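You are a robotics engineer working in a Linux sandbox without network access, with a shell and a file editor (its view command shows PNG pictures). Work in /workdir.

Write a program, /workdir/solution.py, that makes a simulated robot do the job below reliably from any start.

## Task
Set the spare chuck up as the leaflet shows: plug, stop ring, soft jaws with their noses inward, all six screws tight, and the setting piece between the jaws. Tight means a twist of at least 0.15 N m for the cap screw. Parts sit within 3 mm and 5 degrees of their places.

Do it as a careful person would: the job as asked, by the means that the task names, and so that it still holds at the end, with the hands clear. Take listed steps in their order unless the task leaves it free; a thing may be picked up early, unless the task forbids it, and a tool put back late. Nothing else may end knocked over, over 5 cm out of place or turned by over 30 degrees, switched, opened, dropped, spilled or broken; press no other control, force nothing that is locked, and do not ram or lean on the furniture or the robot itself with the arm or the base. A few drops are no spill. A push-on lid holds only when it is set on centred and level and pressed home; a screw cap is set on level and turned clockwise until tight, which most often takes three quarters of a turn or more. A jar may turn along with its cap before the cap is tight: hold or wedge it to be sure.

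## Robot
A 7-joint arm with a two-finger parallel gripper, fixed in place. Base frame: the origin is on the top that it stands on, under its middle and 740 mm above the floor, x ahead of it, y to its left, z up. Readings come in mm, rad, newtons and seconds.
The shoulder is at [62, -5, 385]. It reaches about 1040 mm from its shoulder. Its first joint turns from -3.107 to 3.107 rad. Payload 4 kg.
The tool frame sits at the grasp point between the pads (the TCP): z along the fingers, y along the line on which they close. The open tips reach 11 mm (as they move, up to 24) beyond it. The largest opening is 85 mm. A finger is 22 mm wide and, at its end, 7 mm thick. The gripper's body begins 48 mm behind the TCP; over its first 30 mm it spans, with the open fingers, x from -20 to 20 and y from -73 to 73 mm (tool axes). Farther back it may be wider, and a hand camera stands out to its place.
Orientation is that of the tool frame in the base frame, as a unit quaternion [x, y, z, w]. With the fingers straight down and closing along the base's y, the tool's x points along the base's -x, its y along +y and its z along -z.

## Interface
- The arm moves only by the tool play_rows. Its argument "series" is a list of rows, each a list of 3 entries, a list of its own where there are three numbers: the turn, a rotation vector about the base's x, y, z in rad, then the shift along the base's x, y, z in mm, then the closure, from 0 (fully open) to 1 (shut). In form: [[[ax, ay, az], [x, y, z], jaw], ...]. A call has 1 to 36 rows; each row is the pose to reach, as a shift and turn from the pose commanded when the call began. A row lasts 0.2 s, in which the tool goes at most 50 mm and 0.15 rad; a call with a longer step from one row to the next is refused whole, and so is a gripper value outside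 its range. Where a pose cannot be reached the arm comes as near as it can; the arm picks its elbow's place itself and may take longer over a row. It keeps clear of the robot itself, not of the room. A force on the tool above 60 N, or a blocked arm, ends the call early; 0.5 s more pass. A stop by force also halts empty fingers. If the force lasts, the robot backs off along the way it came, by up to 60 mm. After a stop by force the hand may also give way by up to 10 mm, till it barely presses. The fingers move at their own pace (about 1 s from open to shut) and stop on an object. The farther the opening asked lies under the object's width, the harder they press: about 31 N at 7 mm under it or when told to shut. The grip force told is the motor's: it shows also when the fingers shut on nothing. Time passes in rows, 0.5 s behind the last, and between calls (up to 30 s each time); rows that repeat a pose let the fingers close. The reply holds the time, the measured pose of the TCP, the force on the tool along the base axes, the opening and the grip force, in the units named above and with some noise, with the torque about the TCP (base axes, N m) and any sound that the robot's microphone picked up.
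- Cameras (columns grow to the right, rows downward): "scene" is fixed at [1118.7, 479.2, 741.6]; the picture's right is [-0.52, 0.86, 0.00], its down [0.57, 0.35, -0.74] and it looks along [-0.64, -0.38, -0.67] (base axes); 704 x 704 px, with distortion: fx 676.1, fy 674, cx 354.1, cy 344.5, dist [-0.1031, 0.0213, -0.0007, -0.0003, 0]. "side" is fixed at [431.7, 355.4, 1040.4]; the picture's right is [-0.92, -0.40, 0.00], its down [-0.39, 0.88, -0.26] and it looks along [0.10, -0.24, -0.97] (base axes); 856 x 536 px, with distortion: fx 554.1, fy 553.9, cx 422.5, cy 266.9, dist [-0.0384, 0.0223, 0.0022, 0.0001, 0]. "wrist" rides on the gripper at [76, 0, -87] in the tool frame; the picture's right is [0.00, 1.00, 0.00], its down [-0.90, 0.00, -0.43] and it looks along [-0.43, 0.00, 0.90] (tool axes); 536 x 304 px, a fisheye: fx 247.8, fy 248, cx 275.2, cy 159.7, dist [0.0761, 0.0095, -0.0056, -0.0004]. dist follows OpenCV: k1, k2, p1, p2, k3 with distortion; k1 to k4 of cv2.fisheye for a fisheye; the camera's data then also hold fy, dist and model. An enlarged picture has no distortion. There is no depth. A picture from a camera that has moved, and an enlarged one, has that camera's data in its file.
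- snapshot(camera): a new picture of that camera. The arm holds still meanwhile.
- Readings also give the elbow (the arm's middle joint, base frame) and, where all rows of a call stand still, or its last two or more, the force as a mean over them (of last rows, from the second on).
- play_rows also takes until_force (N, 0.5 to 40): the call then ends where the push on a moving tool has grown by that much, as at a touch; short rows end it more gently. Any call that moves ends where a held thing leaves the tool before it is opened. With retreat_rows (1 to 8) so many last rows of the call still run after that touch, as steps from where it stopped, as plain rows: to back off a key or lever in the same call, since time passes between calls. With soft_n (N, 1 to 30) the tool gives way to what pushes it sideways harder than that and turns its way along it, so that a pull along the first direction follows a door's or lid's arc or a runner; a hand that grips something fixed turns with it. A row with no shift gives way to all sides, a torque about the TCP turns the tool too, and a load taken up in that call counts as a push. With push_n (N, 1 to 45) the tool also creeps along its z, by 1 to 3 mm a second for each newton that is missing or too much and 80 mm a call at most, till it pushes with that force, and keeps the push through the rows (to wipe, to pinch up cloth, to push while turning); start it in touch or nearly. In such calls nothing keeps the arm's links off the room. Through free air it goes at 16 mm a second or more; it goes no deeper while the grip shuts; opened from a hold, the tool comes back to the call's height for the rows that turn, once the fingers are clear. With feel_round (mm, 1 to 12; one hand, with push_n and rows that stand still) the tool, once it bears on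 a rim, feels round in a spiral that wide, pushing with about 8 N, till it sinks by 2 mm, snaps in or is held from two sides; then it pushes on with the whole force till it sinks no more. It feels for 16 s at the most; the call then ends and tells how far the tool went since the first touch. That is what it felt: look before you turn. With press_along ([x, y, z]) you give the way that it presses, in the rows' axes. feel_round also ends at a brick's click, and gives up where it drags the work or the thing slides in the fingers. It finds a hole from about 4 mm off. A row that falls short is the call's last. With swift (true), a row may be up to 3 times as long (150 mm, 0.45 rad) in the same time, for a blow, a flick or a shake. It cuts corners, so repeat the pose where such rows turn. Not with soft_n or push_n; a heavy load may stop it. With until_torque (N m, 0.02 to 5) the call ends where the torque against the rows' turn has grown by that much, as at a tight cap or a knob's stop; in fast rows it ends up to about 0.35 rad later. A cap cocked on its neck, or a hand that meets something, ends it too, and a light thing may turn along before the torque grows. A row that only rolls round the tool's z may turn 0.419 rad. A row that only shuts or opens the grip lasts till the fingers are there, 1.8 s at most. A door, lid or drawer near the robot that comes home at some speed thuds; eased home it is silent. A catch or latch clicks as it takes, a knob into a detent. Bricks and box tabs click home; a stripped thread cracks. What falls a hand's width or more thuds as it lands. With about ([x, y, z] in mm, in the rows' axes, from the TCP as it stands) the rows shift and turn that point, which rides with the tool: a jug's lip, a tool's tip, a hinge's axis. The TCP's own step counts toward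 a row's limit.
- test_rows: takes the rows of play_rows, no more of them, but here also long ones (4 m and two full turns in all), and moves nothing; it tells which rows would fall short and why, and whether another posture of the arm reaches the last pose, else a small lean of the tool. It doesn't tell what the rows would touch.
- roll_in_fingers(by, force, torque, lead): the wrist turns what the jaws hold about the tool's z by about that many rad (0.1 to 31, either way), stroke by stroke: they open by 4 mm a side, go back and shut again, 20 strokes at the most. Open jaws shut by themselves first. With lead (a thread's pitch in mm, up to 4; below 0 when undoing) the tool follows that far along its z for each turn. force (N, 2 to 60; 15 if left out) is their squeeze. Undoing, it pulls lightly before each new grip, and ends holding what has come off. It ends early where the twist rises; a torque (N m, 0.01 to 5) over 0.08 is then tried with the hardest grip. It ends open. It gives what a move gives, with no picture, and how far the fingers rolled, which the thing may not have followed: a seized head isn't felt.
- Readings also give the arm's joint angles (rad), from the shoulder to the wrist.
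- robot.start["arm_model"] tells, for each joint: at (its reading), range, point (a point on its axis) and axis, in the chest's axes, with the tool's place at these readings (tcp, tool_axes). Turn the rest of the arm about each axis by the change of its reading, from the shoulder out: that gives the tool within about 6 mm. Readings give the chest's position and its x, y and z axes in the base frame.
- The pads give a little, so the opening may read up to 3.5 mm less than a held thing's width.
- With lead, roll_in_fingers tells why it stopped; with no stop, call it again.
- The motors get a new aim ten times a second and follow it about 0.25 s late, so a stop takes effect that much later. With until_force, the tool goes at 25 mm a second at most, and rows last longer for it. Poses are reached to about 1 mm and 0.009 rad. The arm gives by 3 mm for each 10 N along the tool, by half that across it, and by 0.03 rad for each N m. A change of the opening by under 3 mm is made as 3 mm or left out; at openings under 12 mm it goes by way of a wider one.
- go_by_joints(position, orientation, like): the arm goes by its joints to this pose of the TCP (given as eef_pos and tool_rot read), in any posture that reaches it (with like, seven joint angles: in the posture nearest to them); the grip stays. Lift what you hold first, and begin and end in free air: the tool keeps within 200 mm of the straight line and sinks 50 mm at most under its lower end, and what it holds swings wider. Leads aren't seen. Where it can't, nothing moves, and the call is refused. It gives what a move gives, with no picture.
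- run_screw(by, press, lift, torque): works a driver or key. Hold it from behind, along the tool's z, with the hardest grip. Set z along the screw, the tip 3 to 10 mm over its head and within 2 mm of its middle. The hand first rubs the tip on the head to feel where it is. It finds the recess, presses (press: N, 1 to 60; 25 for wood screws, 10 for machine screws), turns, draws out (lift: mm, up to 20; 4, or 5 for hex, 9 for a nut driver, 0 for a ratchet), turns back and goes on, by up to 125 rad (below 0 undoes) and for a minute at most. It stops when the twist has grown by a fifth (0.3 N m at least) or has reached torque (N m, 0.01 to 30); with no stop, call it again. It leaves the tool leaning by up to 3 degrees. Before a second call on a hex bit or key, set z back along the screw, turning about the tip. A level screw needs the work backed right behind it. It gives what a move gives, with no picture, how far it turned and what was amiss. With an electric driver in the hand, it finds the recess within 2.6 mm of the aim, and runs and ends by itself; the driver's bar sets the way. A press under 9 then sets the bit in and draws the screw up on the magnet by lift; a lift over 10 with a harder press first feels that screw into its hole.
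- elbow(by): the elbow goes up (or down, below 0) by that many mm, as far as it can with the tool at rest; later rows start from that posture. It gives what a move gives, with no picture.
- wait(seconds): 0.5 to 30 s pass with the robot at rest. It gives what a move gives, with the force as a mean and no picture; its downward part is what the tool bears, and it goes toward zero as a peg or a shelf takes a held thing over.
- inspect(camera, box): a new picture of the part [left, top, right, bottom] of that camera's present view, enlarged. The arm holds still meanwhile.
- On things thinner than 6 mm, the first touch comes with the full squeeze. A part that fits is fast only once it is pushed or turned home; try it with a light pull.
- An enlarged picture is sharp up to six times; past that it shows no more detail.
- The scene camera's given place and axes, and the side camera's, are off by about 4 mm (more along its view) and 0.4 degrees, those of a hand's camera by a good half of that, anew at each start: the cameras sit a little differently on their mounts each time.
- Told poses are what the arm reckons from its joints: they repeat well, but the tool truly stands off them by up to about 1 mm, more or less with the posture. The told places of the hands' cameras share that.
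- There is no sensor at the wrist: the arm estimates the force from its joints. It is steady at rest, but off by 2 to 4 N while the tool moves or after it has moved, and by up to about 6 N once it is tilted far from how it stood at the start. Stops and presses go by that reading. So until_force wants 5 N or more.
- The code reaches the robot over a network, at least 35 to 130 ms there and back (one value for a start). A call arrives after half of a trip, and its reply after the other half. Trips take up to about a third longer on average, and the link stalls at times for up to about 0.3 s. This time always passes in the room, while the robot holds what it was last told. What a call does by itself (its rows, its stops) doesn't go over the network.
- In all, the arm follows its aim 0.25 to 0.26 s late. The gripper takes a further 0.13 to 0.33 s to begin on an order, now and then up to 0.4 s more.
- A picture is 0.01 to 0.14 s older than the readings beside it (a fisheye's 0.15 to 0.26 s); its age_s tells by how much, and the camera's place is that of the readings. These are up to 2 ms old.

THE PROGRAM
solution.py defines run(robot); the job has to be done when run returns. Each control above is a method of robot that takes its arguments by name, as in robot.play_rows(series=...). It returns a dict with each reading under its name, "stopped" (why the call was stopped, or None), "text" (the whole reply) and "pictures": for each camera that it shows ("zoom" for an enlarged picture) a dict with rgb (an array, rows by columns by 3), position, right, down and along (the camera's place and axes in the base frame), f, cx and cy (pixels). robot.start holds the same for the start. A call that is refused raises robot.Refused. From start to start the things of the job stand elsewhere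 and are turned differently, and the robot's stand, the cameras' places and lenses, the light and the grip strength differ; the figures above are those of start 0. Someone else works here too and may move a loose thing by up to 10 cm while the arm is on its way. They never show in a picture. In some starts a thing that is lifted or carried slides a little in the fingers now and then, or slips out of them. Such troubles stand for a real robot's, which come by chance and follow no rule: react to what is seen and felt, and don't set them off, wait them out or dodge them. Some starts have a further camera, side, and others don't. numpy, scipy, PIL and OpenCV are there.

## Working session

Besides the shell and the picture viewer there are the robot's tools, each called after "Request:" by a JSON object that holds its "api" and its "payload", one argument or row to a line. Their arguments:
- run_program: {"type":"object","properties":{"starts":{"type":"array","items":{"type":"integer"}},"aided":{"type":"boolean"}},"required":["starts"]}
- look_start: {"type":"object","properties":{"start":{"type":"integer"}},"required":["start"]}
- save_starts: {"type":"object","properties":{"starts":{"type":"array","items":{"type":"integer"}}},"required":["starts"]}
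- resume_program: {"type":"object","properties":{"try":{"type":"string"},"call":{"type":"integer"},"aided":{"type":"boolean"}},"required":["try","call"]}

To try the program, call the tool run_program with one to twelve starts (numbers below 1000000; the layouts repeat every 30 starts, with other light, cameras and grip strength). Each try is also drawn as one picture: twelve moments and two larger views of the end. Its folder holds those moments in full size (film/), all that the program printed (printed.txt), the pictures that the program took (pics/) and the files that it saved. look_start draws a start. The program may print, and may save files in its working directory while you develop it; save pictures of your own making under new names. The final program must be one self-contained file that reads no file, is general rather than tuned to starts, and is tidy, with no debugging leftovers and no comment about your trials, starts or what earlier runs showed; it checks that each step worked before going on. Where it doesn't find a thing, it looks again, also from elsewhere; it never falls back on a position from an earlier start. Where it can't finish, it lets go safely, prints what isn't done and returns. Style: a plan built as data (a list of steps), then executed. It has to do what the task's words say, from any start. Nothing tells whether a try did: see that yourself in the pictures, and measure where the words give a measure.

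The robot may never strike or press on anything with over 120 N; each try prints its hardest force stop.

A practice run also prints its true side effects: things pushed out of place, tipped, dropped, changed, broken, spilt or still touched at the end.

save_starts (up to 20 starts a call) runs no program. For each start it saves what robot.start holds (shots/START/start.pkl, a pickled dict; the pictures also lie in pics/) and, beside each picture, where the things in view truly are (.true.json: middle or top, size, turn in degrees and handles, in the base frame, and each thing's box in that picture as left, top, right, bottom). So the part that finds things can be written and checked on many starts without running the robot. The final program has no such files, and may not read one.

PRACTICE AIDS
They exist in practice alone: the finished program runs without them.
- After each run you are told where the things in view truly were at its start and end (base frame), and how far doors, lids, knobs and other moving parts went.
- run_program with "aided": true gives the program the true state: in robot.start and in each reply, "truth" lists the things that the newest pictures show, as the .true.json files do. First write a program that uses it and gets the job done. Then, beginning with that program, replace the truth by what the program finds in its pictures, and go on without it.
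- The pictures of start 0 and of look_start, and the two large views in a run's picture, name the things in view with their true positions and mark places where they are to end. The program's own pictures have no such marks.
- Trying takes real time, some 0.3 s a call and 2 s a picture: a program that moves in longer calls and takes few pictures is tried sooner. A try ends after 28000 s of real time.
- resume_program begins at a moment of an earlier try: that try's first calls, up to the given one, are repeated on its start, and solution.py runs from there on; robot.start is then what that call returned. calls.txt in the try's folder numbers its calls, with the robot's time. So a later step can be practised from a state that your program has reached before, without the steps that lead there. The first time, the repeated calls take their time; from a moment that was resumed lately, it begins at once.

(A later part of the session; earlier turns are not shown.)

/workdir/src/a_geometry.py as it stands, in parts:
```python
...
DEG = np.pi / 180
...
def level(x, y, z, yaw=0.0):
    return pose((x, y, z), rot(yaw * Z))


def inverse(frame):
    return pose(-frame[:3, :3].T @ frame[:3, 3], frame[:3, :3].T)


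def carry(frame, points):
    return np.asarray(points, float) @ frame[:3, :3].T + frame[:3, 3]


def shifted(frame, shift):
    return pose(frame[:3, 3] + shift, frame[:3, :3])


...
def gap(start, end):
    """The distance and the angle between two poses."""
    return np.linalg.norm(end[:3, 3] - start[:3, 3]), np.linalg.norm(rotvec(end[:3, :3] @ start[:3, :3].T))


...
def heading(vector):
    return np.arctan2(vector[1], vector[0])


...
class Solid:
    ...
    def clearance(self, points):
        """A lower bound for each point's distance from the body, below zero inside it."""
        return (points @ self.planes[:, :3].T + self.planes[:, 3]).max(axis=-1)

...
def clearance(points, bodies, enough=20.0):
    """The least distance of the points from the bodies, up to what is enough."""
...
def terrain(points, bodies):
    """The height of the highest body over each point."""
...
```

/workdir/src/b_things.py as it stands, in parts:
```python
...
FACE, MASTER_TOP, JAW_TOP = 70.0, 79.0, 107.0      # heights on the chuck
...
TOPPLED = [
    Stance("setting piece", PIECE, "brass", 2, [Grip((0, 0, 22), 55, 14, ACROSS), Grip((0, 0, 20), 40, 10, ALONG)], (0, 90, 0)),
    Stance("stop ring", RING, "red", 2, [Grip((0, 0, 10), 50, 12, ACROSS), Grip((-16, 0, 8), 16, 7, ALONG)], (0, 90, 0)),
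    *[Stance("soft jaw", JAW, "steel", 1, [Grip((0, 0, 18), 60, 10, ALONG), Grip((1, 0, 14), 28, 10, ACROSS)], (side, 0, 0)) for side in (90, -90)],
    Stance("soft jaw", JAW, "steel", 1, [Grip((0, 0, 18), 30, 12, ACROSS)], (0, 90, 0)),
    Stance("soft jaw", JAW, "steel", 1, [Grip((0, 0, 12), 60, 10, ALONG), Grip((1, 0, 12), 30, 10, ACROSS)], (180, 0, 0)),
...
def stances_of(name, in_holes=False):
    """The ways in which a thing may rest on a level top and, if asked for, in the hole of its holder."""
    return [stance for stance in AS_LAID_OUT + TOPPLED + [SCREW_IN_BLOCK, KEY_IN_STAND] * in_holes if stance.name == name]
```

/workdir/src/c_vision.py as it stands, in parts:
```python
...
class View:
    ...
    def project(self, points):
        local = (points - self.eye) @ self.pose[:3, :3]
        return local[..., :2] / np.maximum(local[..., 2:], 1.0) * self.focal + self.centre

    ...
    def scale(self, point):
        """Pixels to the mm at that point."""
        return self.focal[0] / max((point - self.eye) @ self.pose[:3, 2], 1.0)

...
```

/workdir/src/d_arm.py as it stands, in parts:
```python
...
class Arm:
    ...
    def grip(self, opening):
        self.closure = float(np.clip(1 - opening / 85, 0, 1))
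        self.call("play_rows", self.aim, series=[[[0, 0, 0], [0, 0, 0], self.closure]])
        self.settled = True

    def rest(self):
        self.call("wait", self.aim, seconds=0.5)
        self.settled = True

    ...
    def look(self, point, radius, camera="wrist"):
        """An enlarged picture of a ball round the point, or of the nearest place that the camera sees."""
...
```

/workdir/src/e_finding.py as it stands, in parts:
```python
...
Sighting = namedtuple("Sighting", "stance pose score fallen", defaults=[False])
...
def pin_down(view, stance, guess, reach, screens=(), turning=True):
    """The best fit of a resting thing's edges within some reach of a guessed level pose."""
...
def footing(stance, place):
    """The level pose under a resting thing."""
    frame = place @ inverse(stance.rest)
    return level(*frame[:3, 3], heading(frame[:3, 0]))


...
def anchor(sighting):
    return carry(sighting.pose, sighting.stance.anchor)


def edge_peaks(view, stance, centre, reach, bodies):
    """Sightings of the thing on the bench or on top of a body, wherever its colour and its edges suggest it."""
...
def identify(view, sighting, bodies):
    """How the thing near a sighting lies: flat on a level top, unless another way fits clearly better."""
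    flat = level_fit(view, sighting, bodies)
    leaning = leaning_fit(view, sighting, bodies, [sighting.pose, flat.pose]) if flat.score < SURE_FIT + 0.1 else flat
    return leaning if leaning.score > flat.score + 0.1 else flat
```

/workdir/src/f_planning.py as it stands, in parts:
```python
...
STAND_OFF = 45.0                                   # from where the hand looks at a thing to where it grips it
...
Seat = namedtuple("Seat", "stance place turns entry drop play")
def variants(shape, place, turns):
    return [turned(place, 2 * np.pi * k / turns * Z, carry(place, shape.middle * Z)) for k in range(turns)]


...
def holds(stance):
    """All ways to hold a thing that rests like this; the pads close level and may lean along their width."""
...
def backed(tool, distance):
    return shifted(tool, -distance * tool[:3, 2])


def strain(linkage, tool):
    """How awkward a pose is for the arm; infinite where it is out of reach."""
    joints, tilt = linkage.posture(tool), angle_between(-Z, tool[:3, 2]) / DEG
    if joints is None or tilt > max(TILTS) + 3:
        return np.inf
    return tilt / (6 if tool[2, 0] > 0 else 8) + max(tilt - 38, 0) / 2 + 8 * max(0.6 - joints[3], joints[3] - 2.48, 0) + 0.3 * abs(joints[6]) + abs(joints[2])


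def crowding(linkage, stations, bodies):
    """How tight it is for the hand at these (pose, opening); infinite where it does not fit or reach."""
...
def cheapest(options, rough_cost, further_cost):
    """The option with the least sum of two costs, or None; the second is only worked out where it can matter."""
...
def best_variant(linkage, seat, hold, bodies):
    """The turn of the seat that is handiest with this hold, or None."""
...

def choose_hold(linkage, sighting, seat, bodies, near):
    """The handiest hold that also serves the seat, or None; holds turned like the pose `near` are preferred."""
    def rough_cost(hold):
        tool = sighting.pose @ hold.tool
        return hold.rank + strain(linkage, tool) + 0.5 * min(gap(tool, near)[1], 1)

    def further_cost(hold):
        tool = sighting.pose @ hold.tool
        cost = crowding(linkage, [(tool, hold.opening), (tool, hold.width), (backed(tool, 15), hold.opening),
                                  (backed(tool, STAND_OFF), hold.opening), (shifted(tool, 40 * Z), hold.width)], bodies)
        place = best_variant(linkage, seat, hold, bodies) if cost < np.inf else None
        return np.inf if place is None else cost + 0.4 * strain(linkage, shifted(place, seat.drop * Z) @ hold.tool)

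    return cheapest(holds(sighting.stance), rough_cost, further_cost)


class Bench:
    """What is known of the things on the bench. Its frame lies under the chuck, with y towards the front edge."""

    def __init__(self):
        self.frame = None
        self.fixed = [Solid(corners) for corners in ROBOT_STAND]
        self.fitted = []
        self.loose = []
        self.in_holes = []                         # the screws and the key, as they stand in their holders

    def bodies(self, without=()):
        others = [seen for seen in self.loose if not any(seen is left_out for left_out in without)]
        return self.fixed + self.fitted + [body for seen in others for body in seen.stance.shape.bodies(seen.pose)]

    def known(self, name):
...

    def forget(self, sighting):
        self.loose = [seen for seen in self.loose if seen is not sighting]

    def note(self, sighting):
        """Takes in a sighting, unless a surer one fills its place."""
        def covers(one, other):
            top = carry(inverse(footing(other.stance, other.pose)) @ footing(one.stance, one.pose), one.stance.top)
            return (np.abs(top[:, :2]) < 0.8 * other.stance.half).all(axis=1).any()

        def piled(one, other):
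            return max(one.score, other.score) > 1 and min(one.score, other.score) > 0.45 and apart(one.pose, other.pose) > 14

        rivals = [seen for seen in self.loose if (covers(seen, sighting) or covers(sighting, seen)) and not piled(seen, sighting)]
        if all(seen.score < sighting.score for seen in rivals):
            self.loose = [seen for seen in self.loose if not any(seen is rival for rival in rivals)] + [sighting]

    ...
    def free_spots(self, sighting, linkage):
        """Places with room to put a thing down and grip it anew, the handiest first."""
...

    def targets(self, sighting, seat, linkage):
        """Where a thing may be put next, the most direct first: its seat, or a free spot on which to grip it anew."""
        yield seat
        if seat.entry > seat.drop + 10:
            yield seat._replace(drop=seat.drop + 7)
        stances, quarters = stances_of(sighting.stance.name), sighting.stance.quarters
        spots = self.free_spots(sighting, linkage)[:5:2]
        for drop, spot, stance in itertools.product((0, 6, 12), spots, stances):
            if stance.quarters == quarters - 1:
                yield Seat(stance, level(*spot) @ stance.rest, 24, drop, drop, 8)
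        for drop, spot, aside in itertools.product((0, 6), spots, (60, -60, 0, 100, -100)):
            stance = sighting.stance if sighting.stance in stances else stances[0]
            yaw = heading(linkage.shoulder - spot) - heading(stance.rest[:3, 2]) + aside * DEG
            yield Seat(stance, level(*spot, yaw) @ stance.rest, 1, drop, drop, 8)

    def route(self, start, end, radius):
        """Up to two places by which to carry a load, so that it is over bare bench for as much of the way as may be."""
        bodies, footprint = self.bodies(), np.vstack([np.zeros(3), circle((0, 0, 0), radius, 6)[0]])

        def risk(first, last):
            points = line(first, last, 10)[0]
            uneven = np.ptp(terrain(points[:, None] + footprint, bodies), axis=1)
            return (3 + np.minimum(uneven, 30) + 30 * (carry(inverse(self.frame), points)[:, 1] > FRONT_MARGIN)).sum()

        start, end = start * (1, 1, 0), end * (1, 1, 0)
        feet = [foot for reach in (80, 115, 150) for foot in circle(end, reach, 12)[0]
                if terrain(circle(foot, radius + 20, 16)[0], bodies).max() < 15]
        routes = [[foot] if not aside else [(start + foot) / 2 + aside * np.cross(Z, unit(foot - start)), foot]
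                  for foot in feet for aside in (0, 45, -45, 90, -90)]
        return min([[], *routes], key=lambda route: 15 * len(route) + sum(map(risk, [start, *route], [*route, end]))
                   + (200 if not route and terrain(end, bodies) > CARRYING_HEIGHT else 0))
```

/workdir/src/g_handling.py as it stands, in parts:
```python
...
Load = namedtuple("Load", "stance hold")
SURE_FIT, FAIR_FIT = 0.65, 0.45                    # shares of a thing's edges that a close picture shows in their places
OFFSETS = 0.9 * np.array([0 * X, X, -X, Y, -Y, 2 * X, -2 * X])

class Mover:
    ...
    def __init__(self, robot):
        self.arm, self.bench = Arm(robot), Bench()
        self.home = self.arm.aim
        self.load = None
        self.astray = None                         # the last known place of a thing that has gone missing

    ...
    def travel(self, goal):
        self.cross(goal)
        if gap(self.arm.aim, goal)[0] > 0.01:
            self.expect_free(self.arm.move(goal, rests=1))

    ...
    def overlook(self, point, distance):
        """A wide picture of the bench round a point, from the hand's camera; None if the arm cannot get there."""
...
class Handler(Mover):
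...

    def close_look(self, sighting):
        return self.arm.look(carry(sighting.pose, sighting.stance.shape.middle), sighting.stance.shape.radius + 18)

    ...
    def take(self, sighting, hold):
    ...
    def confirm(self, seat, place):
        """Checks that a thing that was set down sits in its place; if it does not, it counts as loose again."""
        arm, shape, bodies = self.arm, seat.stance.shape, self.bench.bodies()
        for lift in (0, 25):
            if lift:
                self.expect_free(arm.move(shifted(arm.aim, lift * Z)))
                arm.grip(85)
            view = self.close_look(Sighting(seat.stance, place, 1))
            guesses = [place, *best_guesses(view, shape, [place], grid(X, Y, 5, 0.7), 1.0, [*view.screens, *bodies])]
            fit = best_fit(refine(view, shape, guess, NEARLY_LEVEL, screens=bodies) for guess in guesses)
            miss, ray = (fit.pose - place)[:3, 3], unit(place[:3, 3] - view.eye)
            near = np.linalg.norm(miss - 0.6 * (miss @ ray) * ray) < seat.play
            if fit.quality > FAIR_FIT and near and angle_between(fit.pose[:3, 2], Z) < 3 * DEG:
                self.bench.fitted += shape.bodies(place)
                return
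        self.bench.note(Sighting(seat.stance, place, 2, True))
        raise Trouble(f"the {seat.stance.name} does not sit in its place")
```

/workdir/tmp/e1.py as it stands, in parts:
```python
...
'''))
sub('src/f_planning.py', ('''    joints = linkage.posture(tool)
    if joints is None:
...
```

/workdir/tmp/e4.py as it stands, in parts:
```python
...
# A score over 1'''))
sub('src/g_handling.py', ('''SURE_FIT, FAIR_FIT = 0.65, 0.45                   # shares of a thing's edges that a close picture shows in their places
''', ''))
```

```bash
cd /workdir && cat src/h_job.py src/x_dev.py hooks.py
```

```text
# ---------------------------------------------------------------- the job

HEAD_LOOSE, HEAD_TIGHT = 111.3, 105.7              # heights of a screw's head, dropped in and tight
SOCKET, PITCH = 4.4, 1.25
STROKE = 246.5 * DEG                               # four flats of the socket and the key's play in it
PROOF = 32 * DEG                                   # a tight screw stops the key again within this turn
SUNK = 1.7                                         # a tip that stops less than this over the socket's floor is in it
PHASES = np.array([0, 10, 20, 30, -10, -20]) * DEG
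NUDGES = 0.9 * np.array([X, Y, -X, -Y])
TIGHTENING_TORQUE = 0.4


class Job(Handler):
    """The steps of the plan."""

    def __init__(self, robot):
        super().__init__(robot)
        self.chuck = self.key_seat = None
        self.key_sighted = False
        self.floors = {}                           # the heights of the sockets' floors, as last felt

    def wide_views(self):
        """Pictures of the whole bench: those of the start, then new ones with the hand in other places."""
        arm = self.arm
        for camera in arm.corrections:
            yield arm.view(arm.cameras[camera], camera)
        for turn in (0.4, -0.4):
            self.travel(level(0, 0, 60, turn) @ self.home)
            for camera in arm.corrections:
                yield arm.snapshot(camera)

    def spot(self, stance, centre, reach):
        """The pose of a fixture, from the first wide picture that shows it well."""
        for view in self.wide_views():
            seen = sightings(view, stance, centre, reach, self.bench.fixed)
            if seen and seen[0].score > 0.25:
                return seen[0].pose
        raise Trouble(f"the {stance.name} is not in sight")

    def measure_chuck(self):
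        """Finds the chuck and the leaflet, then measures the chuck and the hand's camera from four sides."""
        arm, bench = self.arm, self.bench
        bench.fixed = bench.fixed[:len(ROBOT_STAND)]
        middle = self.spot(CHUCK_BODY, np.zeros(3), 1000)[:3, 3] * (1, 1, 0)
        views = list(itertools.islice(self.wide_views(), len(arm.corrections)))
        leaflet = best_fit(find_leaflet(view, middle) for view in views).pose
        plate = pin_down(views[0], BASE_PLATE, level(*middle), 8, bench.fixed).pose
        if leaflet is None:
            raise Trouble("the leaflet is not in sight")
        front = max((*plate[:3, :2].T, *-plate[:3, :2].T), key=lambda way: way @ (middle - leaflet[:3, 3]))
        bench.frame = level(*middle, heading(front) - np.pi / 2)
        bench.fixed += [LEAFLET.at(leaflet), WALL.at(bench.frame)]

        outward, views, places = heading(middle - arm.linkage.shoulder), [], []
        for bearing in sorted((-60, -140, -220, -300), reverse=arm.joints[6] > 0):
            self.travel(pose(middle + 175 * Z, hand_axes(outward + bearing * DEG)))
            views.append(arm.look(middle + 75 * Z, 100))
            guess = footing(WHOLE_CHUCK, places[0]) if places else level(*middle)
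            places.append(pin_down(views[-1], WHOLE_CHUCK, guess, 12 if places else 22, turning=not places).pose)
            middle = places[0][:3, 3] * (1, 1, 0)
        self.chuck, mount, quality = calibrate(views, places, arm.mount)
        if quality < 0.5:
            raise Trouble("the chuck could not be measured")
        arm.mount, bench.frame[:2, 3] = mount, self.chuck[:2, 3]
        bench.fixed += CHUCK.bodies(self.chuck) + PLATE.bodies(bench.frame)[:1]

    def measure_holder(self, stance, content, holes):
        """Measures the screw block or the key's stand from close by; gives its bodies and what should stand in its holes."""
        def contents(place):
            return [Sighting(content, place @ level(*hole, 0) @ content.rest, 0.9) for hole in holes]

        rough = self.spot(stance, self.bench.frame[:3, 3], 600)
        self.overlook(rough[:3, 3] + 20 * Z, 280)
        screens = [body for seen in contents(rough) for body in content.shape.bodies(seen.pose)]
        fit = pin_down(self.close_look(Sighting(stance, rough, 1)), stance, rough, 12, screens)
        if fit.quality < 0.3:
            raise Trouble(f"the {stance.name} could not be measured")
        return stance.shape.bodies(fit.pose), contents(fit.pose)

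    def find_parts(self):
        """Sets the fixed cameras right by the chuck and notes where the parts are."""
        arm, bench = self.arm, self.bench
        for camera in arm.corrections:
            fit = pin_down(View(arm.cameras[camera]), WHOLE_CHUCK, footing(WHOLE_CHUCK, self.chuck), 18, turning=False)
            arm.corrections[camera] = (self.chuck - fit.pose)[:3, 3] * (fit.quality > FAIR_FIT)
        block, screws = self.measure_holder(SCREW_BLOCK, SCREW_IN_BLOCK, BLOCK_HOLES)
        stand, keys = self.measure_holder(STAND, KEY_IN_STAND, [(0, 0)])
        self.key_seat = Seat(KEY_IN_STAND, keys[0].pose, 1, 34, 0, 17)
        bench.fixed += block + stand
        bench.in_holes, bench.loose = screws + keys, screws + keys
        bench.scan(next(self.wide_views()), AS_LAID_OUT)

    def fit_part(self, seat):
        seat = self.fetch(seat.stance.name, seat._replace(place=self.chuck @ seat.place))
        self.confirm(seat, self.set_down(seat))

    def key_at(self, tip, yaw):
        """The tool's pose that holds the key upright with its tip there."""
        return level(*tip, yaw) @ self.load.hold.tool

    def take_key(self):
        """Gets the key into the fingers from its stand, unless it is there, and makes sure where its tip is."""
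        while not self.load or self.load.stance is not KEY_IN_STAND:
            self.key_sighted = False
            seat = self.fetch("key", self.key_seat._replace(turns=24))
            if self.load.stance is not KEY_IN_STAND:
                self.bench.note(Sighting(KEY_IN_STAND, self.set_down(seat), 2, True))
        if not self.key_sighted:
            self.sight_key()
            self.key_sighted = True

    def sight_key(self):
        """Measures how the key lies in the fingers: from the side, half a turn apart, so that the camera's errors cancel."""
        arm, here, bodies = self.arm, self.held[:3, 3], self.bench.bodies()
        eye = camera_pose(arm.cameras["scene"])[:3, 3]

        def poses(tip, aside):
            yaw = heading(eye - tip) + np.pi / 2 + aside * DEG
            return sorted((self.key_at(tip, yaw + half) for half in (0, np.pi)), key=lambda tool: gap(tool, arm.aim)[1])

        for tip in (np.array([*here[:2], terrain(circle(here, 20)[0], bodies).max() + 18]), carry(self.chuck, 135 * Z)):
            aside = cheapest((0, 25, -25), lambda aside: abs(aside) / 6, lambda aside: sum(strain(arm.linkage, tool) for tool in poses(tip, aside)))
            measured = []
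            for tool in poses(tip, aside) if aside is not None else ():
                self.travel(tool)
                view = arm.look(carry(self.held, 55 * Z), 75, "scene")
                view.screens = hand_screens(arm.opening, arm.tool)
                fit = fit_in_fingers(view, KEY, self.held, arm.tool)
                if fit.quality > 0.35:
                    measured.append(inverse(fit.pose) @ arm.tool)
            if len(measured) == 2:
                self.correct_hold(between(*measured, 0.5))
                return
        raise Trouble("the key cannot be made out in the fingers")

    def lower_key(self, point, yaw, hover, depth):
        """Lowers the key's tip from over a point until it touches; gives how far over the point that was."""
        arm = self.arm
        lifted = shifted(arm.aim, max(point[2] + hover - self.held[2, 3], 0) * Z)
        self.expect_free(arm.move(lifted, lifted, self.key_at(point + hover * Z, yaw), rests=1))
        touched = arm.feel_to(self.key_at(point - depth * Z, yaw), force=6, speed=15)
        self.check_grip()
        if not touched:
            raise Trouble("the key's tip meets nothing")
        return self.held[2, 3] - point[2]

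    def touch_off(self, ledge, yaw):
        """Measures how far the key stands out of the fingers, by a touch on a jaw."""
        self.correct_hold(level(0, 0, self.lower_key(ledge, yaw, 22, 12)) @ self.load.hold.tool)

    def tap(self, floor, yaw):
        """Lowers the key into a socket with its floor there; gives how far over that the tip was stopped."""
        return self.lower_key(floor, yaw, max(floor[2] + SOCKET, JAW_TOP) + 3 - floor[2], 5)

    def engage(self, floor, yaw, ledge, in_step):
        """Taps until the key sinks into the socket; gives the place of its tip and its yaw there."""
        height = self.tap(floor, yaw) if in_step else np.inf
        if height < SUNK:
            return floor + height * Z, yaw
        for phases in (PHASES, PHASES + 5 * DEG) * 3:
            self.touch_off(ledge, yaw)
            heights = []
            for nudge, phase in [*((0, phase) for phase in phases), *((nudge, 0) for nudge in NUDGES)]:
                heights.append(self.tap(floor + nudge, yaw + phase))
                if heights[-1] < SUNK:
                    return floor + nudge + heights[-1] * Z, yaw + phase
                if heights[-1] > SOCKET + 1.6:
                    break
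            else:
                nudged = heights[-len(NUDGES):]
                if np.ptp(nudged) > 0.8:
                    floor = floor + 0.7 * NUDGES[np.argmin(nudged)]
                else:
                    self.sight_key()
                    self.bring(self.key_at(ledge + 22 * Z, yaw))
        raise Trouble("the key does not find the socket")

    def regrip_key(self, floor, yaw):
        """Takes a fresh grip on a key that has slid down in the fingers, while it stands in the socket."""
        arm, hold = self.arm, self.load.hold
        slid = hold.tool[2, 3] - holds(KEY_IN_STAND)[0].tool[2, 3]
        if slid > 5:
            start = arm.tool
            arm.grip(hold.width + 4)
            arm.move(shifted(self.key_at(floor, yaw), -slid * Z), speed=50, rests=1)
            arm.grip(0)
            self.correct_hold(level(0, 0, (arm.tool - start)[2, 3]) @ hold.tool)
            self.check_grip()

    def turn_key(self, floor, yaw, start, end, step):
        """Turns the key in the socket from one angle towards another; gives the angle reached and whether the twist rose."""
        turns = np.linspace(start, end, 1 + round((end - start) / step))[1:]
        poses = [self.key_at(floor - PITCH * turn / (2 * np.pi) * Z, yaw - turn) for turn in turns]
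        stopped = self.arm.play(poses, until_torque=TIGHTENING_TORQUE)
        self.check_grip()
        return ((yaw - heading(self.held[:3, 0]) + 0.5) % (2 * np.pi) - 0.5 if stopped else end), bool(stopped)

    def tighten(self, spot, ledge):
        """Turns a screw in, stroke by stroke, until the twist rises twice running with its head down on the jaw."""
        self.take_key()
        self.key_sighted = False
        arm, ledge, in_step = self.arm, carry(self.chuck, ledge), False
        floor = carry(self.chuck, (*spot, self.floors.get(spot, HEAD_LOOSE - SOCKET)))
        yaw = heading(floor - arm.linkage.shoulder) + np.pi - heading(-self.load.hold.tool[:3, 0]) + 100 * DEG
        self.bring(self.key_at(ledge + 22 * Z, yaw))
        for _ in range(14):
            floor, yaw = self.engage(floor, yaw, ledge, in_step)
            self.regrip_key(floor, yaw)
            turn, tight = self.turn_key(floor, yaw, 0, STROKE, 8.2 * DEG)
            in_step = not tight
            if tight:
                turn, tight = self.turn_key(floor, yaw, turn, turn + PROOF, 4 * DEG)
            floor[2] = self.floors[spot] = floor[2] - PITCH * turn / (2 * np.pi)
            if tight and floor[2] < HEAD_TIGHT - SOCKET + 1.2:
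                self.expect_free(arm.move(shifted(arm.aim, 28 * Z), speed=60))
                self.key_sighted = True
                return
            back = [self.key_at(floor + (SOCKET + 3) * Z, yaw - left) for left in np.arange(0, turn, 8.2 * DEG)[::-1]]
            self.expect_free(arm.play([shifted(arm.aim, (SOCKET + 3) * Z)] * 2 + back))
        raise Trouble("the screw does not get tight")

    def return_key(self):
        self.take_key()
        self.key_sighted = False
        fits = best_variant(self.arm.linkage, self.key_seat, self.load.hold, self.bench.bodies()) is not None
        seat = self.key_seat if fits else self.key_seat._replace(turns=2)
        self.confirm(seat, self.set_down(seat))

    def withdraw(self):
        clear = self.raised(self.arm.aim, 200)
        self.travel(self.home if clear is None else clear)

    def give_up(self):
        """Puts down what the fingers hold and takes the hand clear."""
        with contextlib.suppress(Trouble):
            if self.load and self.load.stance is KEY_IN_STAND:
                self.set_down(self.key_seat._replace(turns=2))
        with contextlib.suppress(Trouble):
            if self.load:
                self.put_aside()
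        with contextlib.suppress(Trouble):
            self.withdraw()


PIECE_UP, RING_UP, JAW_UP, PLUG_UP = AS_LAID_OUT
JAW_PLACES = [level(0, 0, 0, third) @ level(JAW_RADIUS, 0, MASTER_TOP) for third in THIRDS]
SCREW_SPOTS = [(tuple(carry(place, (x, 0, 0))[:2]), carry(place, (np.mean(JAW_HOLES), 0, JAW_TOP - MASTER_TOP)))
               for place in JAW_PLACES for x in JAW_HOLES]

Step = namedtuple("Step", "what action arguments", defaults=[()])
PLAN = [
    Step("find and measure the chuck", Job.measure_chuck),
    Step("find the parts", Job.find_parts),
    Step("put the plug in the bore", Job.fit_part, [Seat(PLUG_UP, level(0, 0, 54), 24, 16, 0, 2.5)]),
    Step("put the stop ring on the plug", Job.fit_part, [Seat(RING_UP, level(0, 0, FACE), 24, 14, 5, 2.5)]),
    *[Step(f"set soft jaw {number}, nose inward", Job.fit_part, [Seat(JAW_UP, place, 1, 3, 0, 1.7)])
      for number, place in enumerate(JAW_PLACES, 1)],
    *[Step(f"put in screw {number}", Job.fit_part, [Seat(SCREW_IN_BLOCK, level(*spot, HEAD_LOOSE - 33), 24, 29, 7, 3)])
      for number, (spot, _) in enumerate(SCREW_SPOTS, 1)],
    Step("take the key", Job.take_key),
    *[Step(f"tighten screw {number}", Job.tighten, spots) for number, spots in enumerate(SCREW_SPOTS, 1)],
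    Step("put the key back in its stand", Job.return_key),
    Step("put the setting piece between the jaws", Job.fit_part, [Seat(PIECE_UP, level(0, 0, 86), 24, 21, 0, 2.5)]),
    Step("take the hand clear", Job.withdraw),
]
TRIES = 8


def run(robot):
    job = Job(robot)
    for index, step in enumerate(PLAN):
        for _ in range(TRIES):
            try:
                step.action(job, *step.arguments)
                break
            except Trouble as trouble:
                print(f"Trying to {step.what}: {trouble}.")
        else:
            job.give_up()
            print("Not done:", "; ".join(left.what for left in PLAN[index:]))
            return
    print("The chuck is set up.")

# dev hooks
import pickle, time, sys
np.set_printoptions(precision=2, suppress=True, linewidth=190)
_count = [0]
def overlay(v, sh, T, screens=(), k=1.0):
    im = cv2.resize((255*(v.rgb[:, :, ::-1]/255.)**.7).astype(np.uint8), None, fx=k, fy=k, interpolation=cv2.INTER_CUBIC)
    for u in (v.project(carry(T, sh.visible(T, v.eye, [*v.screens, *screens])[0]))+.5)*k-.5:
        cv2.circle(im, tuple(int(x) for x in np.clip(np.round(u), -9999, 9999)), 1, (0, 255, 0), -1)
    return im
def show(tag, v, sh, T, screens=()):
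    _count[0] += 1
    cv2.imwrite('o%03d_%s.jpg' % (_count[0], tag.replace(' ', '_')), overlay(v, sh, T, screens))
    return _count[0]
def brief(T): return '%s rv%s' % (T[:3, 3].round(2), np.degrees(rotvec(T[:3, :3])).round(1))
def hand(T): return '%s yaw%.0f tilt%.0f' % (T[:3, 3].round(1), np.degrees(heading(T[:3, 1])) - 90, np.degrees(np.arcsin(-T[2, 0])))
SHAPES = {id(v): k for k, v in list(globals().items()) if isinstance(v, Shape)}

# dev run hooks
_calls = [0]; _fits = []; _job = [None]; _print = print
_log = open('log.txt', 'w', buffering=1)
def log(*a): _print(*a, file=_log)
def print(*a): log(*a); _print(' '.join(a)[:110])
_call = Arm.call
def call(self, control, aim, **a):
    r = _call(self, control, aim, **a); g = self.reading; _calls[0] += 1
    extra = [l[:60] for l in g['text'].split('\n') if any(w in l.lower() for w in ('sound', 'hear', 'thud', 'click', 'crack'))]
    log('    #%d t%.1f %s%s %s e%s F%s Mz%.2f w%.1f q3,7%s %s %s' % (_calls[0], g['time_s'], control[:4], len(a.get('series', ())) or '', hand(self.tool), (self.tool - aim)[:3, 3].round(1), g['force'], g['moment'][2], g['grip_width'], self.joints[[2, 6]].round(1), (r or '')[:70], extra or ''))
    return r
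Arm.call = call
_view = Arm.view
def view(self, picture, camera):
    _calls[0] += picture is not self.cameras[camera]; v = _view(self, picture, camera); v.n = _calls[0]; return v
Arm.view = view
_named = {k: v for k, v in list(globals().items()) if isinstance(v, (Shape, Stance))}
_named.update({'%s%d' % (k, i): s for k in ('TOPPLED',) for i, s in enumerate(globals()[k])})
_ids = {id(v): k for k, v in _named.items()}
_classes = {k: v for k, v in list(globals().items()) if isinstance(v, type) and v.__module__ == __name__}
class _P(pickle.Pickler):
    def persistent_id(self, o):
        if type(o).__name__ == 'Robot': return 'robot'
        if isinstance(o, type) and _classes.get(o.__name__) is o: return 'class ' + o.__name__
        return _ids.get(id(o))
def record(tag, v, **k):
    a = _job[0].arm
    if hasattr(v, 'n'): _fits.append(dict(tag=tag, jpg=cv2.imencode('.png', v.rgb)[1], pose=v.pose, focal=v.focal, centre=v.centre, tool=a.tool, opening=a.opening, n=v.n, **k))
def keep(tag, v, sh, guess, fit, screens, note=''):
    n = show('%s_%s' % (tag, SHAPES.get(id(sh))), v, sh, fit[0], screens); a = _job[0].arm
    R = a.tool[:3, :3] if tag in ('check_hold', 'sight_key') else np.eye(3)
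    log('  o%03d %s %s q%.2f at %s d%s dr%s %s' % (n, tag, SHAPES.get(id(sh)), fit[1], brief(fit[0]), R.T @ (carry(fit[0], sh.middle) - carry(guess, sh.middle)), np.degrees(R.T @ rotvec(fit[0][:3, :3] @ guess[:3, :3].T)).round(1), note))
    record(tag, v, shape=SHAPES.get(id(sh)), guess=guess, fit=tuple(fit), bodies=[b.corners.astype(np.float32) for b in screens])
_refine = refine
def refine(view, shape, guess, *a, **k):
    fit = _refine(view, shape, guess, *a, **k); f = sys._getframe(1); who = f.f_code.co_name
    if who == 'examine': keep('examine6', view, shape, guess, fit, k.get('screens', ()))
    return fit
_bf = best_fit
def best_fit(fits):
    fit = _bf(fits); f = sys._getframe(1)
    if f.f_code.co_name == 'confirm': L = f.f_locals; keep('confirm', L['view'], L['shape'], L['place'], fit, L['bodies'], 'gap %.1f' % gap(fit.pose, L['place'])[0])
    return fit
_pin = pin_down
def pin_down(view, stance, guess, reach, screens=(), **k):
    fit = _pin(view, stance, guess, reach, screens, **k); who = sys._getframe(1).f_code.co_name
    if who != 'sightings': keep(who, view, stance.shape, guess @ stance.rest, fit, screens)
    return fit
def _wrapfit(fn):
    def f(view, s, bodies, *a):
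        t = time.process_time(); r = fn(view, s, bodies, *a)
        keep(fn.__name__, view, s.stance.shape, s.pose, (r.pose, r.score), bodies, '%s<-%s %.2f cpu%.1f' % (_ids[id(r.stance)], _ids[id(s.stance)], s.score, time.process_time() - t)); _fits[-1]['stance'] = _ids[id(s.stance)]; return r
    return f
level_fit, leaning_fit = _wrapfit(level_fit), _wrapfit(leaning_fit)
_ep = edge_peaks
def edge_peaks(view, stance, centre, reach, bodies):
    t = time.process_time(); r = _ep(view, stance, centre, reach, bodies)
    log('  peaks', _ids[id(stance)], 'cpu%.1f' % (time.process_time() - t), ['%s %.2f' % (anchor(p).round(), p.score) for p in sorted(r, key=lambda p: -p.score)[:4]])
    if stance is stances_of(stance.name)[0]:
        _count[0] += 1; cv2.imwrite('o%03d_overlook.jpg' % _count[0], view.rgb[..., ::-1]); record('overlook', view, shape=stance.name, point=centre, reach=reach, bodies=[b.corners.astype(np.float32) for b in bodies])
    return r
_fif = fit_in_fingers
def fit_in_fingers(view, shape, expected, tool):
    fit = _fif(view, shape, expected, tool); keep(sys._getframe(1).f_code.co_name, view, shape, expected, fit, ()); return fit
_cal = calibrate
def calibrate(*a):
    r = _cal(*a); log('  chuck', brief(r[0]), 'mount', brief(r[1]), 'q%.2f' % r[2]); return r
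_scan = Bench.scan
def scan(self, view, stances, *a):
    t = time.process_time(); _scan(self, view, stances, *a)
    log('  scan %.1fs' % (time.process_time() - t), ['%s %s %.2f' % (_ids[id(s.stance)], s.pose[:2, 3].round(), s.score) for s in self.loose if s.stance is not SCREW_IN_BLOCK])
Bench.scan = scan
_ph = Handler.plan_hold
def plan_hold(self, s, seat):
    t = time.process_time(); r = _ph(self, s, seat)
    log('  plan', _ids[id(s.stance)], r and ('w%.0f %s -> %s %s drop%d' % (r[1].width, hand(r[0] @ r[1].tool), _ids[id(r[2].stance)], r[2].place[:3, 3].round(), r[2].drop)), 'cpu%.1f' % (time.process_time() - t)); return r
Handler.plan_hold = plan_hold
_lk = Job.lower_key
def lower_key(self, point, yaw, hover, depth):
    d = _lk(self, point, yaw, hover, depth); log('  %s %s yaw %.0f height %.1f' % ('touch_off' if hover == 22 else 'tap', point, np.degrees(yaw), d)); return d
Job.lower_key = lower_key
_swing = Arm.swing_to; _rng = [None]; _drop = [None]
def swing_to(self, goal, joints, *a):
    job = _job[0]
    if _drop[0] is not None and job.load:
        length = gap(self.aim, goal)[0]
        if length > _drop[0]:
            q = self.joints + (joints - self.joints) * _drop[0] / length; _drop[0] = None
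            _swing(self, self.linkage.forward(q), q); log('  DEV DROP at', job.held[:3, 3].round()); self.grip(job.load.hold.width + 8); self.grip(0); return 'dev drop'
        _drop[0] -= length
    return _swing(self, goal, joints, *a)
Arm.swing_to = swing_to
_take = Handler.take
def take(self, s, hold):
    _take(self, s, hold); name = s.stance.name; D = globals().get('DROPS', {})
    if _rng[0] is None: _rng[0] = np.random.default_rng(int(self.arm.cameras['scene']['rgb'].sum()) + globals().get('SEED', 0))
    _drop[0] = _rng[0].uniform(0, 330) if not s.fallen and _rng[0].random() < D.get(name, 0) else None
Handler.take = take
def logged(step):
    def action(job, *a):
        _job[0] = job; log('== %s  (call %d, t %.0f, wall %.0f)' % (step.what, _calls[0], job.arm.reading['time_s'], time.time() - _t0))
        with open('state%03d.pkl' % _calls[0], 'wb') as f: _P(f).dump((step.what, job))
        step.action(job, *a)
    return step._replace(action=action)
_t0 = time.time()
if 'SKIP' in globals(): PLAN = [s for s in PLAN if not any(w in s.what for w in SKIP)]
PLAN = [logged(s) for s in PLAN]
_run = run
def run(robot):
    global PLAN, Job
    if 'RESUME' in globals():
        class U(pickle.Unpickler):
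            def persistent_load(self, k): return robot if k == 'robot' else _classes[k[6:]] if k.startswith('class ') else _named[k]
        what, job = U(open('/workdir/runs/%s/state%03d.pkl' % RESUME, 'rb')).load(); _calls[0] = RESUME[1]
        PLAN = PLAN[[s.what for s in PLAN].index(what):]; Job = lambda robot: job
    try: _run(robot)
    finally: pickle.dump(_fits, open('fits.pkl', 'wb')); log('wall', time.time() - _t0, 'cpu', time.process_time())
```

```bash
cd /workdir && cat sub.py && cat > tmp/e5.py <<'EOF'
from sub import *
import re
def between_(path, a, b, new):
    s = open(path).read(); i = s.index(a); j = s.index(b, i); open(path, 'w').write(s[:i] + new + s[j:])
def rep(path, a, b):
    s = open(path).read(); assert s.count(a) == 1, (a, s.count(a)); open(path, 'w').write(s.replace(a, b))
F, G, H = 'src/f_planning.py', 'src/g_handling.py', 'src/h_job.py'
between_(F, 'def choose_hold', 'class Bench', '''def choose_hold(linkage, sighting, seats, bodies, near):
    """The first of the seats that some hold serves: the thing's pose, the handiest such hold and that seat, or None.

    Holds that are turned like the pose `near` are preferred.
    """
    stance = sighting.stance
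    places = variants(stance.shape, sighting.pose, 2 if stance.quarters and stance.turns == 2 else 1)
    options = list(itertools.product(places, holds(stance)))
    tools = [place @ hold.tool for place, hold in options]
    ranks = [hold.rank + strain(linkage, tool) + 0.5 * min(gap(tool, near)[1], 1) for tool, (_, hold) in zip(tools, options)]

    @functools.cache
    def taking(at):
        tool, hold = tools[at], options[at][1]
        return crowding(linkage, [(tool, hold.opening), (tool, hold.width), (backed(tool, 15), hold.opening),
                                  (backed(tool, STAND_OFF), hold.opening), (shifted(tool, 40 * Z), hold.width)], bodies)

    def placing(at, seat):
        hold = options[at][1]
        place = best_variant(linkage, seat, hold, bodies) if taking(at) < np.inf else None
        return np.inf if place is None else 0.4 * strain(linkage, shifted(place, seat.drop * Z) @ hold.tool)

    usable = [at for at in np.argsort(ranks) if ranks[at] < np.inf]
    for seat in seats if any(taking(at) < np.inf for at in usable) else ():
        best = cheapest(usable, ranks.__getitem__, lambda at: taking(at) + placing(at, seat))
        if best is not None:
            return (*options[best], seat)
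    return None


''')
rep(F, '''        self.fitted = []
        self.loose = []
''', '''        self.fitted, self.loose = [], []
''')
rep(F, '''        others = [seen for seen in self.loose if not any(seen is left_out for left_out in without)]
        return self.fixed + self.fitted + [body for seen in others for body in seen.stance.shape.bodies(seen.pose)]
''', '''        others = [seen for seen in self.fitted + self.loose if not among(seen, without)]
        return self.fixed + [body for seen in others for body in seen.stance.shape.bodies(seen.pose)]
''')
rep(F, '''[seen for seen in self.loose if not any(seen is rival for rival in rivals)]''', '''[seen for seen in self.loose if not among(seen, rivals)]''')
rep(F, '''class Bench:''', '''def among(sighting, others):
    return any(sighting is other for other in others)


class Bench:''')
rep(F, '''    def forget(self''', '''    def is_news(self, view, sighting):
        """Whether a sighting lies on the bench, and not on the line of sight of a like thing that is known already."""
        point = anchor(sighting)
        x, y, _ = carry(inverse(self.frame), point)
        return abs(x) < 520 and -300 < y < 270 and all(
            np.linalg.norm(view.project(anchor(seen)) - view.project(point)) > seen.stance.half.min() * view.scale(point)
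            for seen in self.fitted + self.loose if seen.stance.name == sighting.stance.name)

    def free_holes(self, name):
        """The places in the thing's holder in which none is known to stand."""
        bodies = self.bodies()
        return [hole for hole in self.in_holes if hole.stance.name == name and clearance(anchor(hole)[None], bodies) > 0]

    def forget(self''')
between_(F, '    def targets(self', '    def route(', '''    def advances(self, sighting, seat, linkage):
        """Places that bring a thing on, the most direct first: its seat, then those where it stands more nearly upright."""
        yield seat
        if seat.entry > seat.drop + 10:
            yield seat._replace(drop=seat.drop + 7)
        name, quarters = sighting.stance.name, sighting.stance.quarters
        for drop, hole in itertools.product((4, 9), self.free_holes(name) if quarters else ()):
            yield Seat(hole.stance, hole.pose, 24, 16, drop, 3)
        for drop, spot, stance in itertools.product((0, 6, 12), self.free_spots(sighting, linkage)[:5:2], stances_of(name)):
            if stance.quarters == quarters - 1:
                yield Seat(stance, level(*spot) @ stance.rest, 24, drop, drop, 8)

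    def clearings(self, sighting, linkage):
        """Free spots to which a thing may be moved as it lies, to be gripped anew."""
        stances = stances_of(sighting.stance.name)
        stance = sighting.stance if sighting.stance in stances else stances[0]
        for drop, spot, aside in itertools.product((0, 6), self.free_spots(sighting, linkage)[:5:2], (60, -60, 0, 100, -100, 180)):
            yaw = heading(linkage.shoulder - spot) - heading(stance.rest[:3, 2]) + aside * DEG
            yield Seat(stance, level(*spot, yaw) @ stance.rest, 1, drop, drop, 8)

''')
rep(G, '''SURE_FIT, FAIR_FIT = 0.65, 0.45                    # shares of a thing's edges that a close picture shows in their places
''', '')
between_(G, '    def close_look(self', '    def take(self', '''    def __init__(self, robot):
        super().__init__(robot)
        self.missing = {}                          # for each name, where such things were lost and not found again
        self.hemmed_in = []                        # sightings that the hand cannot get at just now

    def close_look(self, sighting):
        return self.arm.look(carry(sighting.pose, sighting.stance.shape.middle), sighting.stance.shape.radius + 18)

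    def search(self, name, point, distance):
        """Looks round a point from above and notes the thing if it is there, however it lies; tells whether it was."""
        bench, bodies = self.bench, self.bench.bodies()
        point = np.array([*point[:2], min(terrain(point, bodies), FACE)])
        wide = self.overlook(point, distance)
        if wide is None:
            return False
        for hole in bench.free_holes(name):
            if np.linalg.norm((anchor(hole) - point)[:2]) < 90:
                fit = pin_down(self.close_look(hole), hole.stance, footing(hole.stance, hole.pose), 5, bodies)
                if fit.quality > SURE_FIT:
                    bench.note(Sighting(hole.stance, fit.pose, 1 + fit.quality))
                    return True
        peaks = [peak for stance in stances_of(name, in_holes=True) for peak in edge_peaks(wide, stance, point, 0.6 * distance, bodies)]
        tried, best = [], Sighting(None, None, FAIR_FIT)
        for peak in sorted(peaks, key=lambda peak: np.linalg.norm((anchor(peak) - point)[:2]) / 1500 - peak.score):
            if len(tried) == 7 or best.score > SURE_FIT + 0.1:
                break
            if bench.is_news(wide, peak) and all(np.linalg.norm((anchor(peak) - other)[:2]) > 16 for other in tried):
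                tried.append(anchor(peak))
                view = self.close_look(peak)
                found = identify(view, peak, bodies)
                if found.score > best.score and bench.is_news(view, found):
                    best = found
        if best.stance:
            bench.note(best._replace(score=1 + best.score, fallen=True))
        return bool(best.stance)

    def lookouts(self, name):
        """Points from which to look for a thing: where one was lost, then all over the bench, the nearest first."""
        lost = self.missing.get(name, [])
        spread = [carry(self.bench.frame, (x, y, 0)) for x in (0, 170, -170, 340, -340) for y in (130, -100)]
        return lost[::-1] + sorted(spread, key=lambda point: min((np.linalg.norm(point - place) for place in lost), default=0))

    def candidates(self, name):
        """Sightings of the thing, for as long as more can be found; one that has gone astray is sought first."""
        lookouts, self.hemmed_in = self.lookouts(name), []
        while True:
            if self.astray is not None:
                point, self.astray = self.astray, None
                if not self.search(name, point, 280):
                    self.missing[name] = self.missing.get(name, [])[-2:] + [point]
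                    lookouts = lookouts or []
            known = [seen for seen in self.bench.known(name) if not among(seen, self.hemmed_in)]
            if known:
                yield known[0]
            elif lookouts:
                self.search(name, lookouts.pop(0), 340)
            else:
                return

    def examine(self, sighting):
        """A close look at a sighting, which is corrected, or dropped if the thing is not there."""
        stance, view = sighting.stance, self.close_look(sighting)
        self.bench.forget(sighting)
        bodies, fallen = self.bench.bodies(), sighting.fallen or stance in TOPPLED
        fit = pin_down(view, stance, footing(stance, sighting.pose), min(stance.half.min() + 1, 14), bodies)
        found = Sighting(stance, fit.pose, fit.quality)
        if found.score < 0.85 if fallen else FAIR_FIT < found.score < SURE_FIT:
            found = max(found, identify(view, sighting, bodies), key=lambda seen: seen.score + 0.05 * (seen is found))
        if found.score < FAIR_FIT or not self.bench.is_news(view, found):
            self.astray = anchor(sighting)
            return None
        found = found._replace(score=1 + found.score, fallen=fallen)
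        self.bench.note(found)
        return found

    def plan_hold(self, sighting, seat):
        """The thing's pose, a hold on it and the most direct target that the hold serves, or None."""
        arm, bench, bodies = self.arm, self.bench, self.bench.bodies(without=[sighting])

        def leads_on(target):
            there = Sighting(target.stance, target.place, 0)
            return choose_hold(arm.linkage, there, bench.advances(there, seat, arm.linkage), bodies, arm.aim) is not None

        targets = itertools.chain(bench.advances(sighting, seat, arm.linkage), filter(leads_on, bench.clearings(sighting, arm.linkage)))
        return choose_hold(arm.linkage, sighting, targets, bodies, arm.aim)

    def approach(self, sighting, seat):
        """Brings the open hand over a thing. Gives its exact sighting, a hold and the target served, or None."""
        arm = self.arm
        for looks in range(5):
            plan = self.plan_hold(sighting, seat)
            if plan is None:
                self.hemmed_in.append(sighting)
                return None
            place, hold, target = plan
            stand_off = backed(place @ hold.tool, STAND_OFF)
            distance, angle = gap(arm.aim, stand_off)
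            if looks and distance < 20 * looks and angle < 20 * DEG:
                self.bench.forget(sighting)
                return sighting._replace(pose=place), hold, target
            self.travel(stand_off)
            arm.grip(hold.opening)
            sighting = self.examine(sighting)
            if sighting is None:
                return None
        self.bench.forget(sighting)
        return None

''')
rep(G, '''                    lookouts = lookouts or []
''', '')
rep(G, "self.bench.fitted += shape.bodies(place)", "self.bench.fitted.append(Sighting(seat.stance, place, 2))")
EOF
PYTHONPATH=$PYTHONPATH:/workdir python3 tmp/e5.py && cat lib.py ep.py && ls runs
```

```text
def sub(p,*pairs):
    s=open(p).read()
    for a,b in pairs:
        assert s.count(a)>=1,(p,a)
        s=s.replace(a,b)
    open(p,'w').write(s)
def cut(p,start,end,new):
    s=open(p).read(); a=s.index(start); b=s.index(end,a) if end else len(s)
    open(p,'w').write(s[:a]+new+s[b:])
import pickle,glob,json,sys
sys.path.insert(0,"/workdir")
exec(''.join(open(f).read() for f in sorted(glob.glob('/workdir/src/[a-w]_*.py'))+['/workdir/src/x_dev.py']))
from mont import mont
STARTS=list(range(18))+[48]+list(range(19,30))
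def load(s):
    st=pickle.load(open(f'/workdir/shots/{s}/start.pkl','rb')); T={}
    for f in glob.glob(f'/workdir/shots/{s}/pics/*.true.json'):
        for t in json.load(open(f))['things']: T[(t['name'],tuple(t['centre']))]=t
    return st,list(T.values())
def fits(pattern, tag=None, shape=None):
    for f in sorted(glob.glob('/workdir/runs/%s/fits.pkl' % pattern)):
        for r in pickle.load(open(f,'rb')):
            if (tag and r['tag']!=tag) or (shape and r['shape']!=shape): continue
            v=View.__new__(View); v.rgb=cv2.imdecode(r['jpg'],1); v.pose=r['pose']; v.focal=r['focal']; v.centre=r['centre']; v.size=np.array(v.rgb.shape[1::-1])
            v.tones=cv2.GaussianBlur(16*np.sqrt(v.rgb.astype(np.float32)),(0,0),0.9); v.tool=r['tool']; v.screens=hand_screens(r['opening'],r['tool']); r['run']=f.split('/')[-2]
            yield v,r
_named = {k: v for k, v in list(globals().items()) if isinstance(v, (Shape, Stance))}
_named.update({'TOPPLED%d' % i: s for i, s in enumerate(TOPPLED)})
_ids = {id(v): k for k, v in _named.items()}
def state(run, n=None):
    class U(pickle.Unpickler):
        def persistent_load(self, k): return None if k == 'robot' else globals()[k[6:]] if k.startswith('class ') else _named[k]
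    f = sorted(glob.glob('/workdir/runs/%s/state*.pkl' % run))[-1] if n is None else '/workdir/runs/%s/state%03d.pkl' % (run, n)
    return U(open(f, 'rb')).load()[1]
import sys,re
# ep.py run 'step text' [first] [count] : condensed log
run,what=sys.argv[1:3]; first=int(sys.argv[3]) if len(sys.argv)>3 else 0; n=int(sys.argv[4]) if len(sys.argv)>4 else 40
out=[];on=False
for l in open('/workdir/runs/%s/log.txt'%run):
    l=re.sub(r'\s+',' ',l).strip().replace('[ ','[').replace(' ]',']')
    if l.startswith('=='): on=what in l
    if not on: continue
    if l.startswith('#'):
        if 'stopped' in l or 'left the' in l or 'blocked' in l or 'dev drop' in l: out.append(re.sub(r' e\[.*?\]| Mz\S+| q3,7\[.*?\]| t\d+\.\d','',l)[:110])
        continue
    if l.startswith('peaks'):
        out.append(re.sub(r"[\[\]',]|\.(?=[ \]])| cpu\S+",'',l)[:90]); continue
    l=re.sub(r' rv\[.*?\]| dr\[.*?\]| d\[.*?\]|(?<=\d\.\d)\d(?=[ \]])(?![^\[]*\[)' if 0 else r' rv\[.*?\]| dr\[.*?\]| d\[.*?\]','',l)
    out.append(l[:150])
print('\n'.join(out[first:first+n])); print('(%d lines)'%len(out))
003_start0
004_start0
005_start0
006_start0
007_start0
008_start0
009_start0
010_start0
011_start0
012_start0
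013_start0
014_start0
015_start1
015_start2
016_start10
016_start11
016_start13
016_start14
016_start17
016_start29
016_start3
016_start4
016_start5
016_start6
016_start7
016_start9
017_start13
017_start4
017_start5
017_start8
018_start1
018_start11
018_start12
018_start2
018_start3
018_start6
018_start8
018_start9
019_start0
019_start1
019_start10
019_start2
019_start29
019_start3
019_start4
019_start7
```

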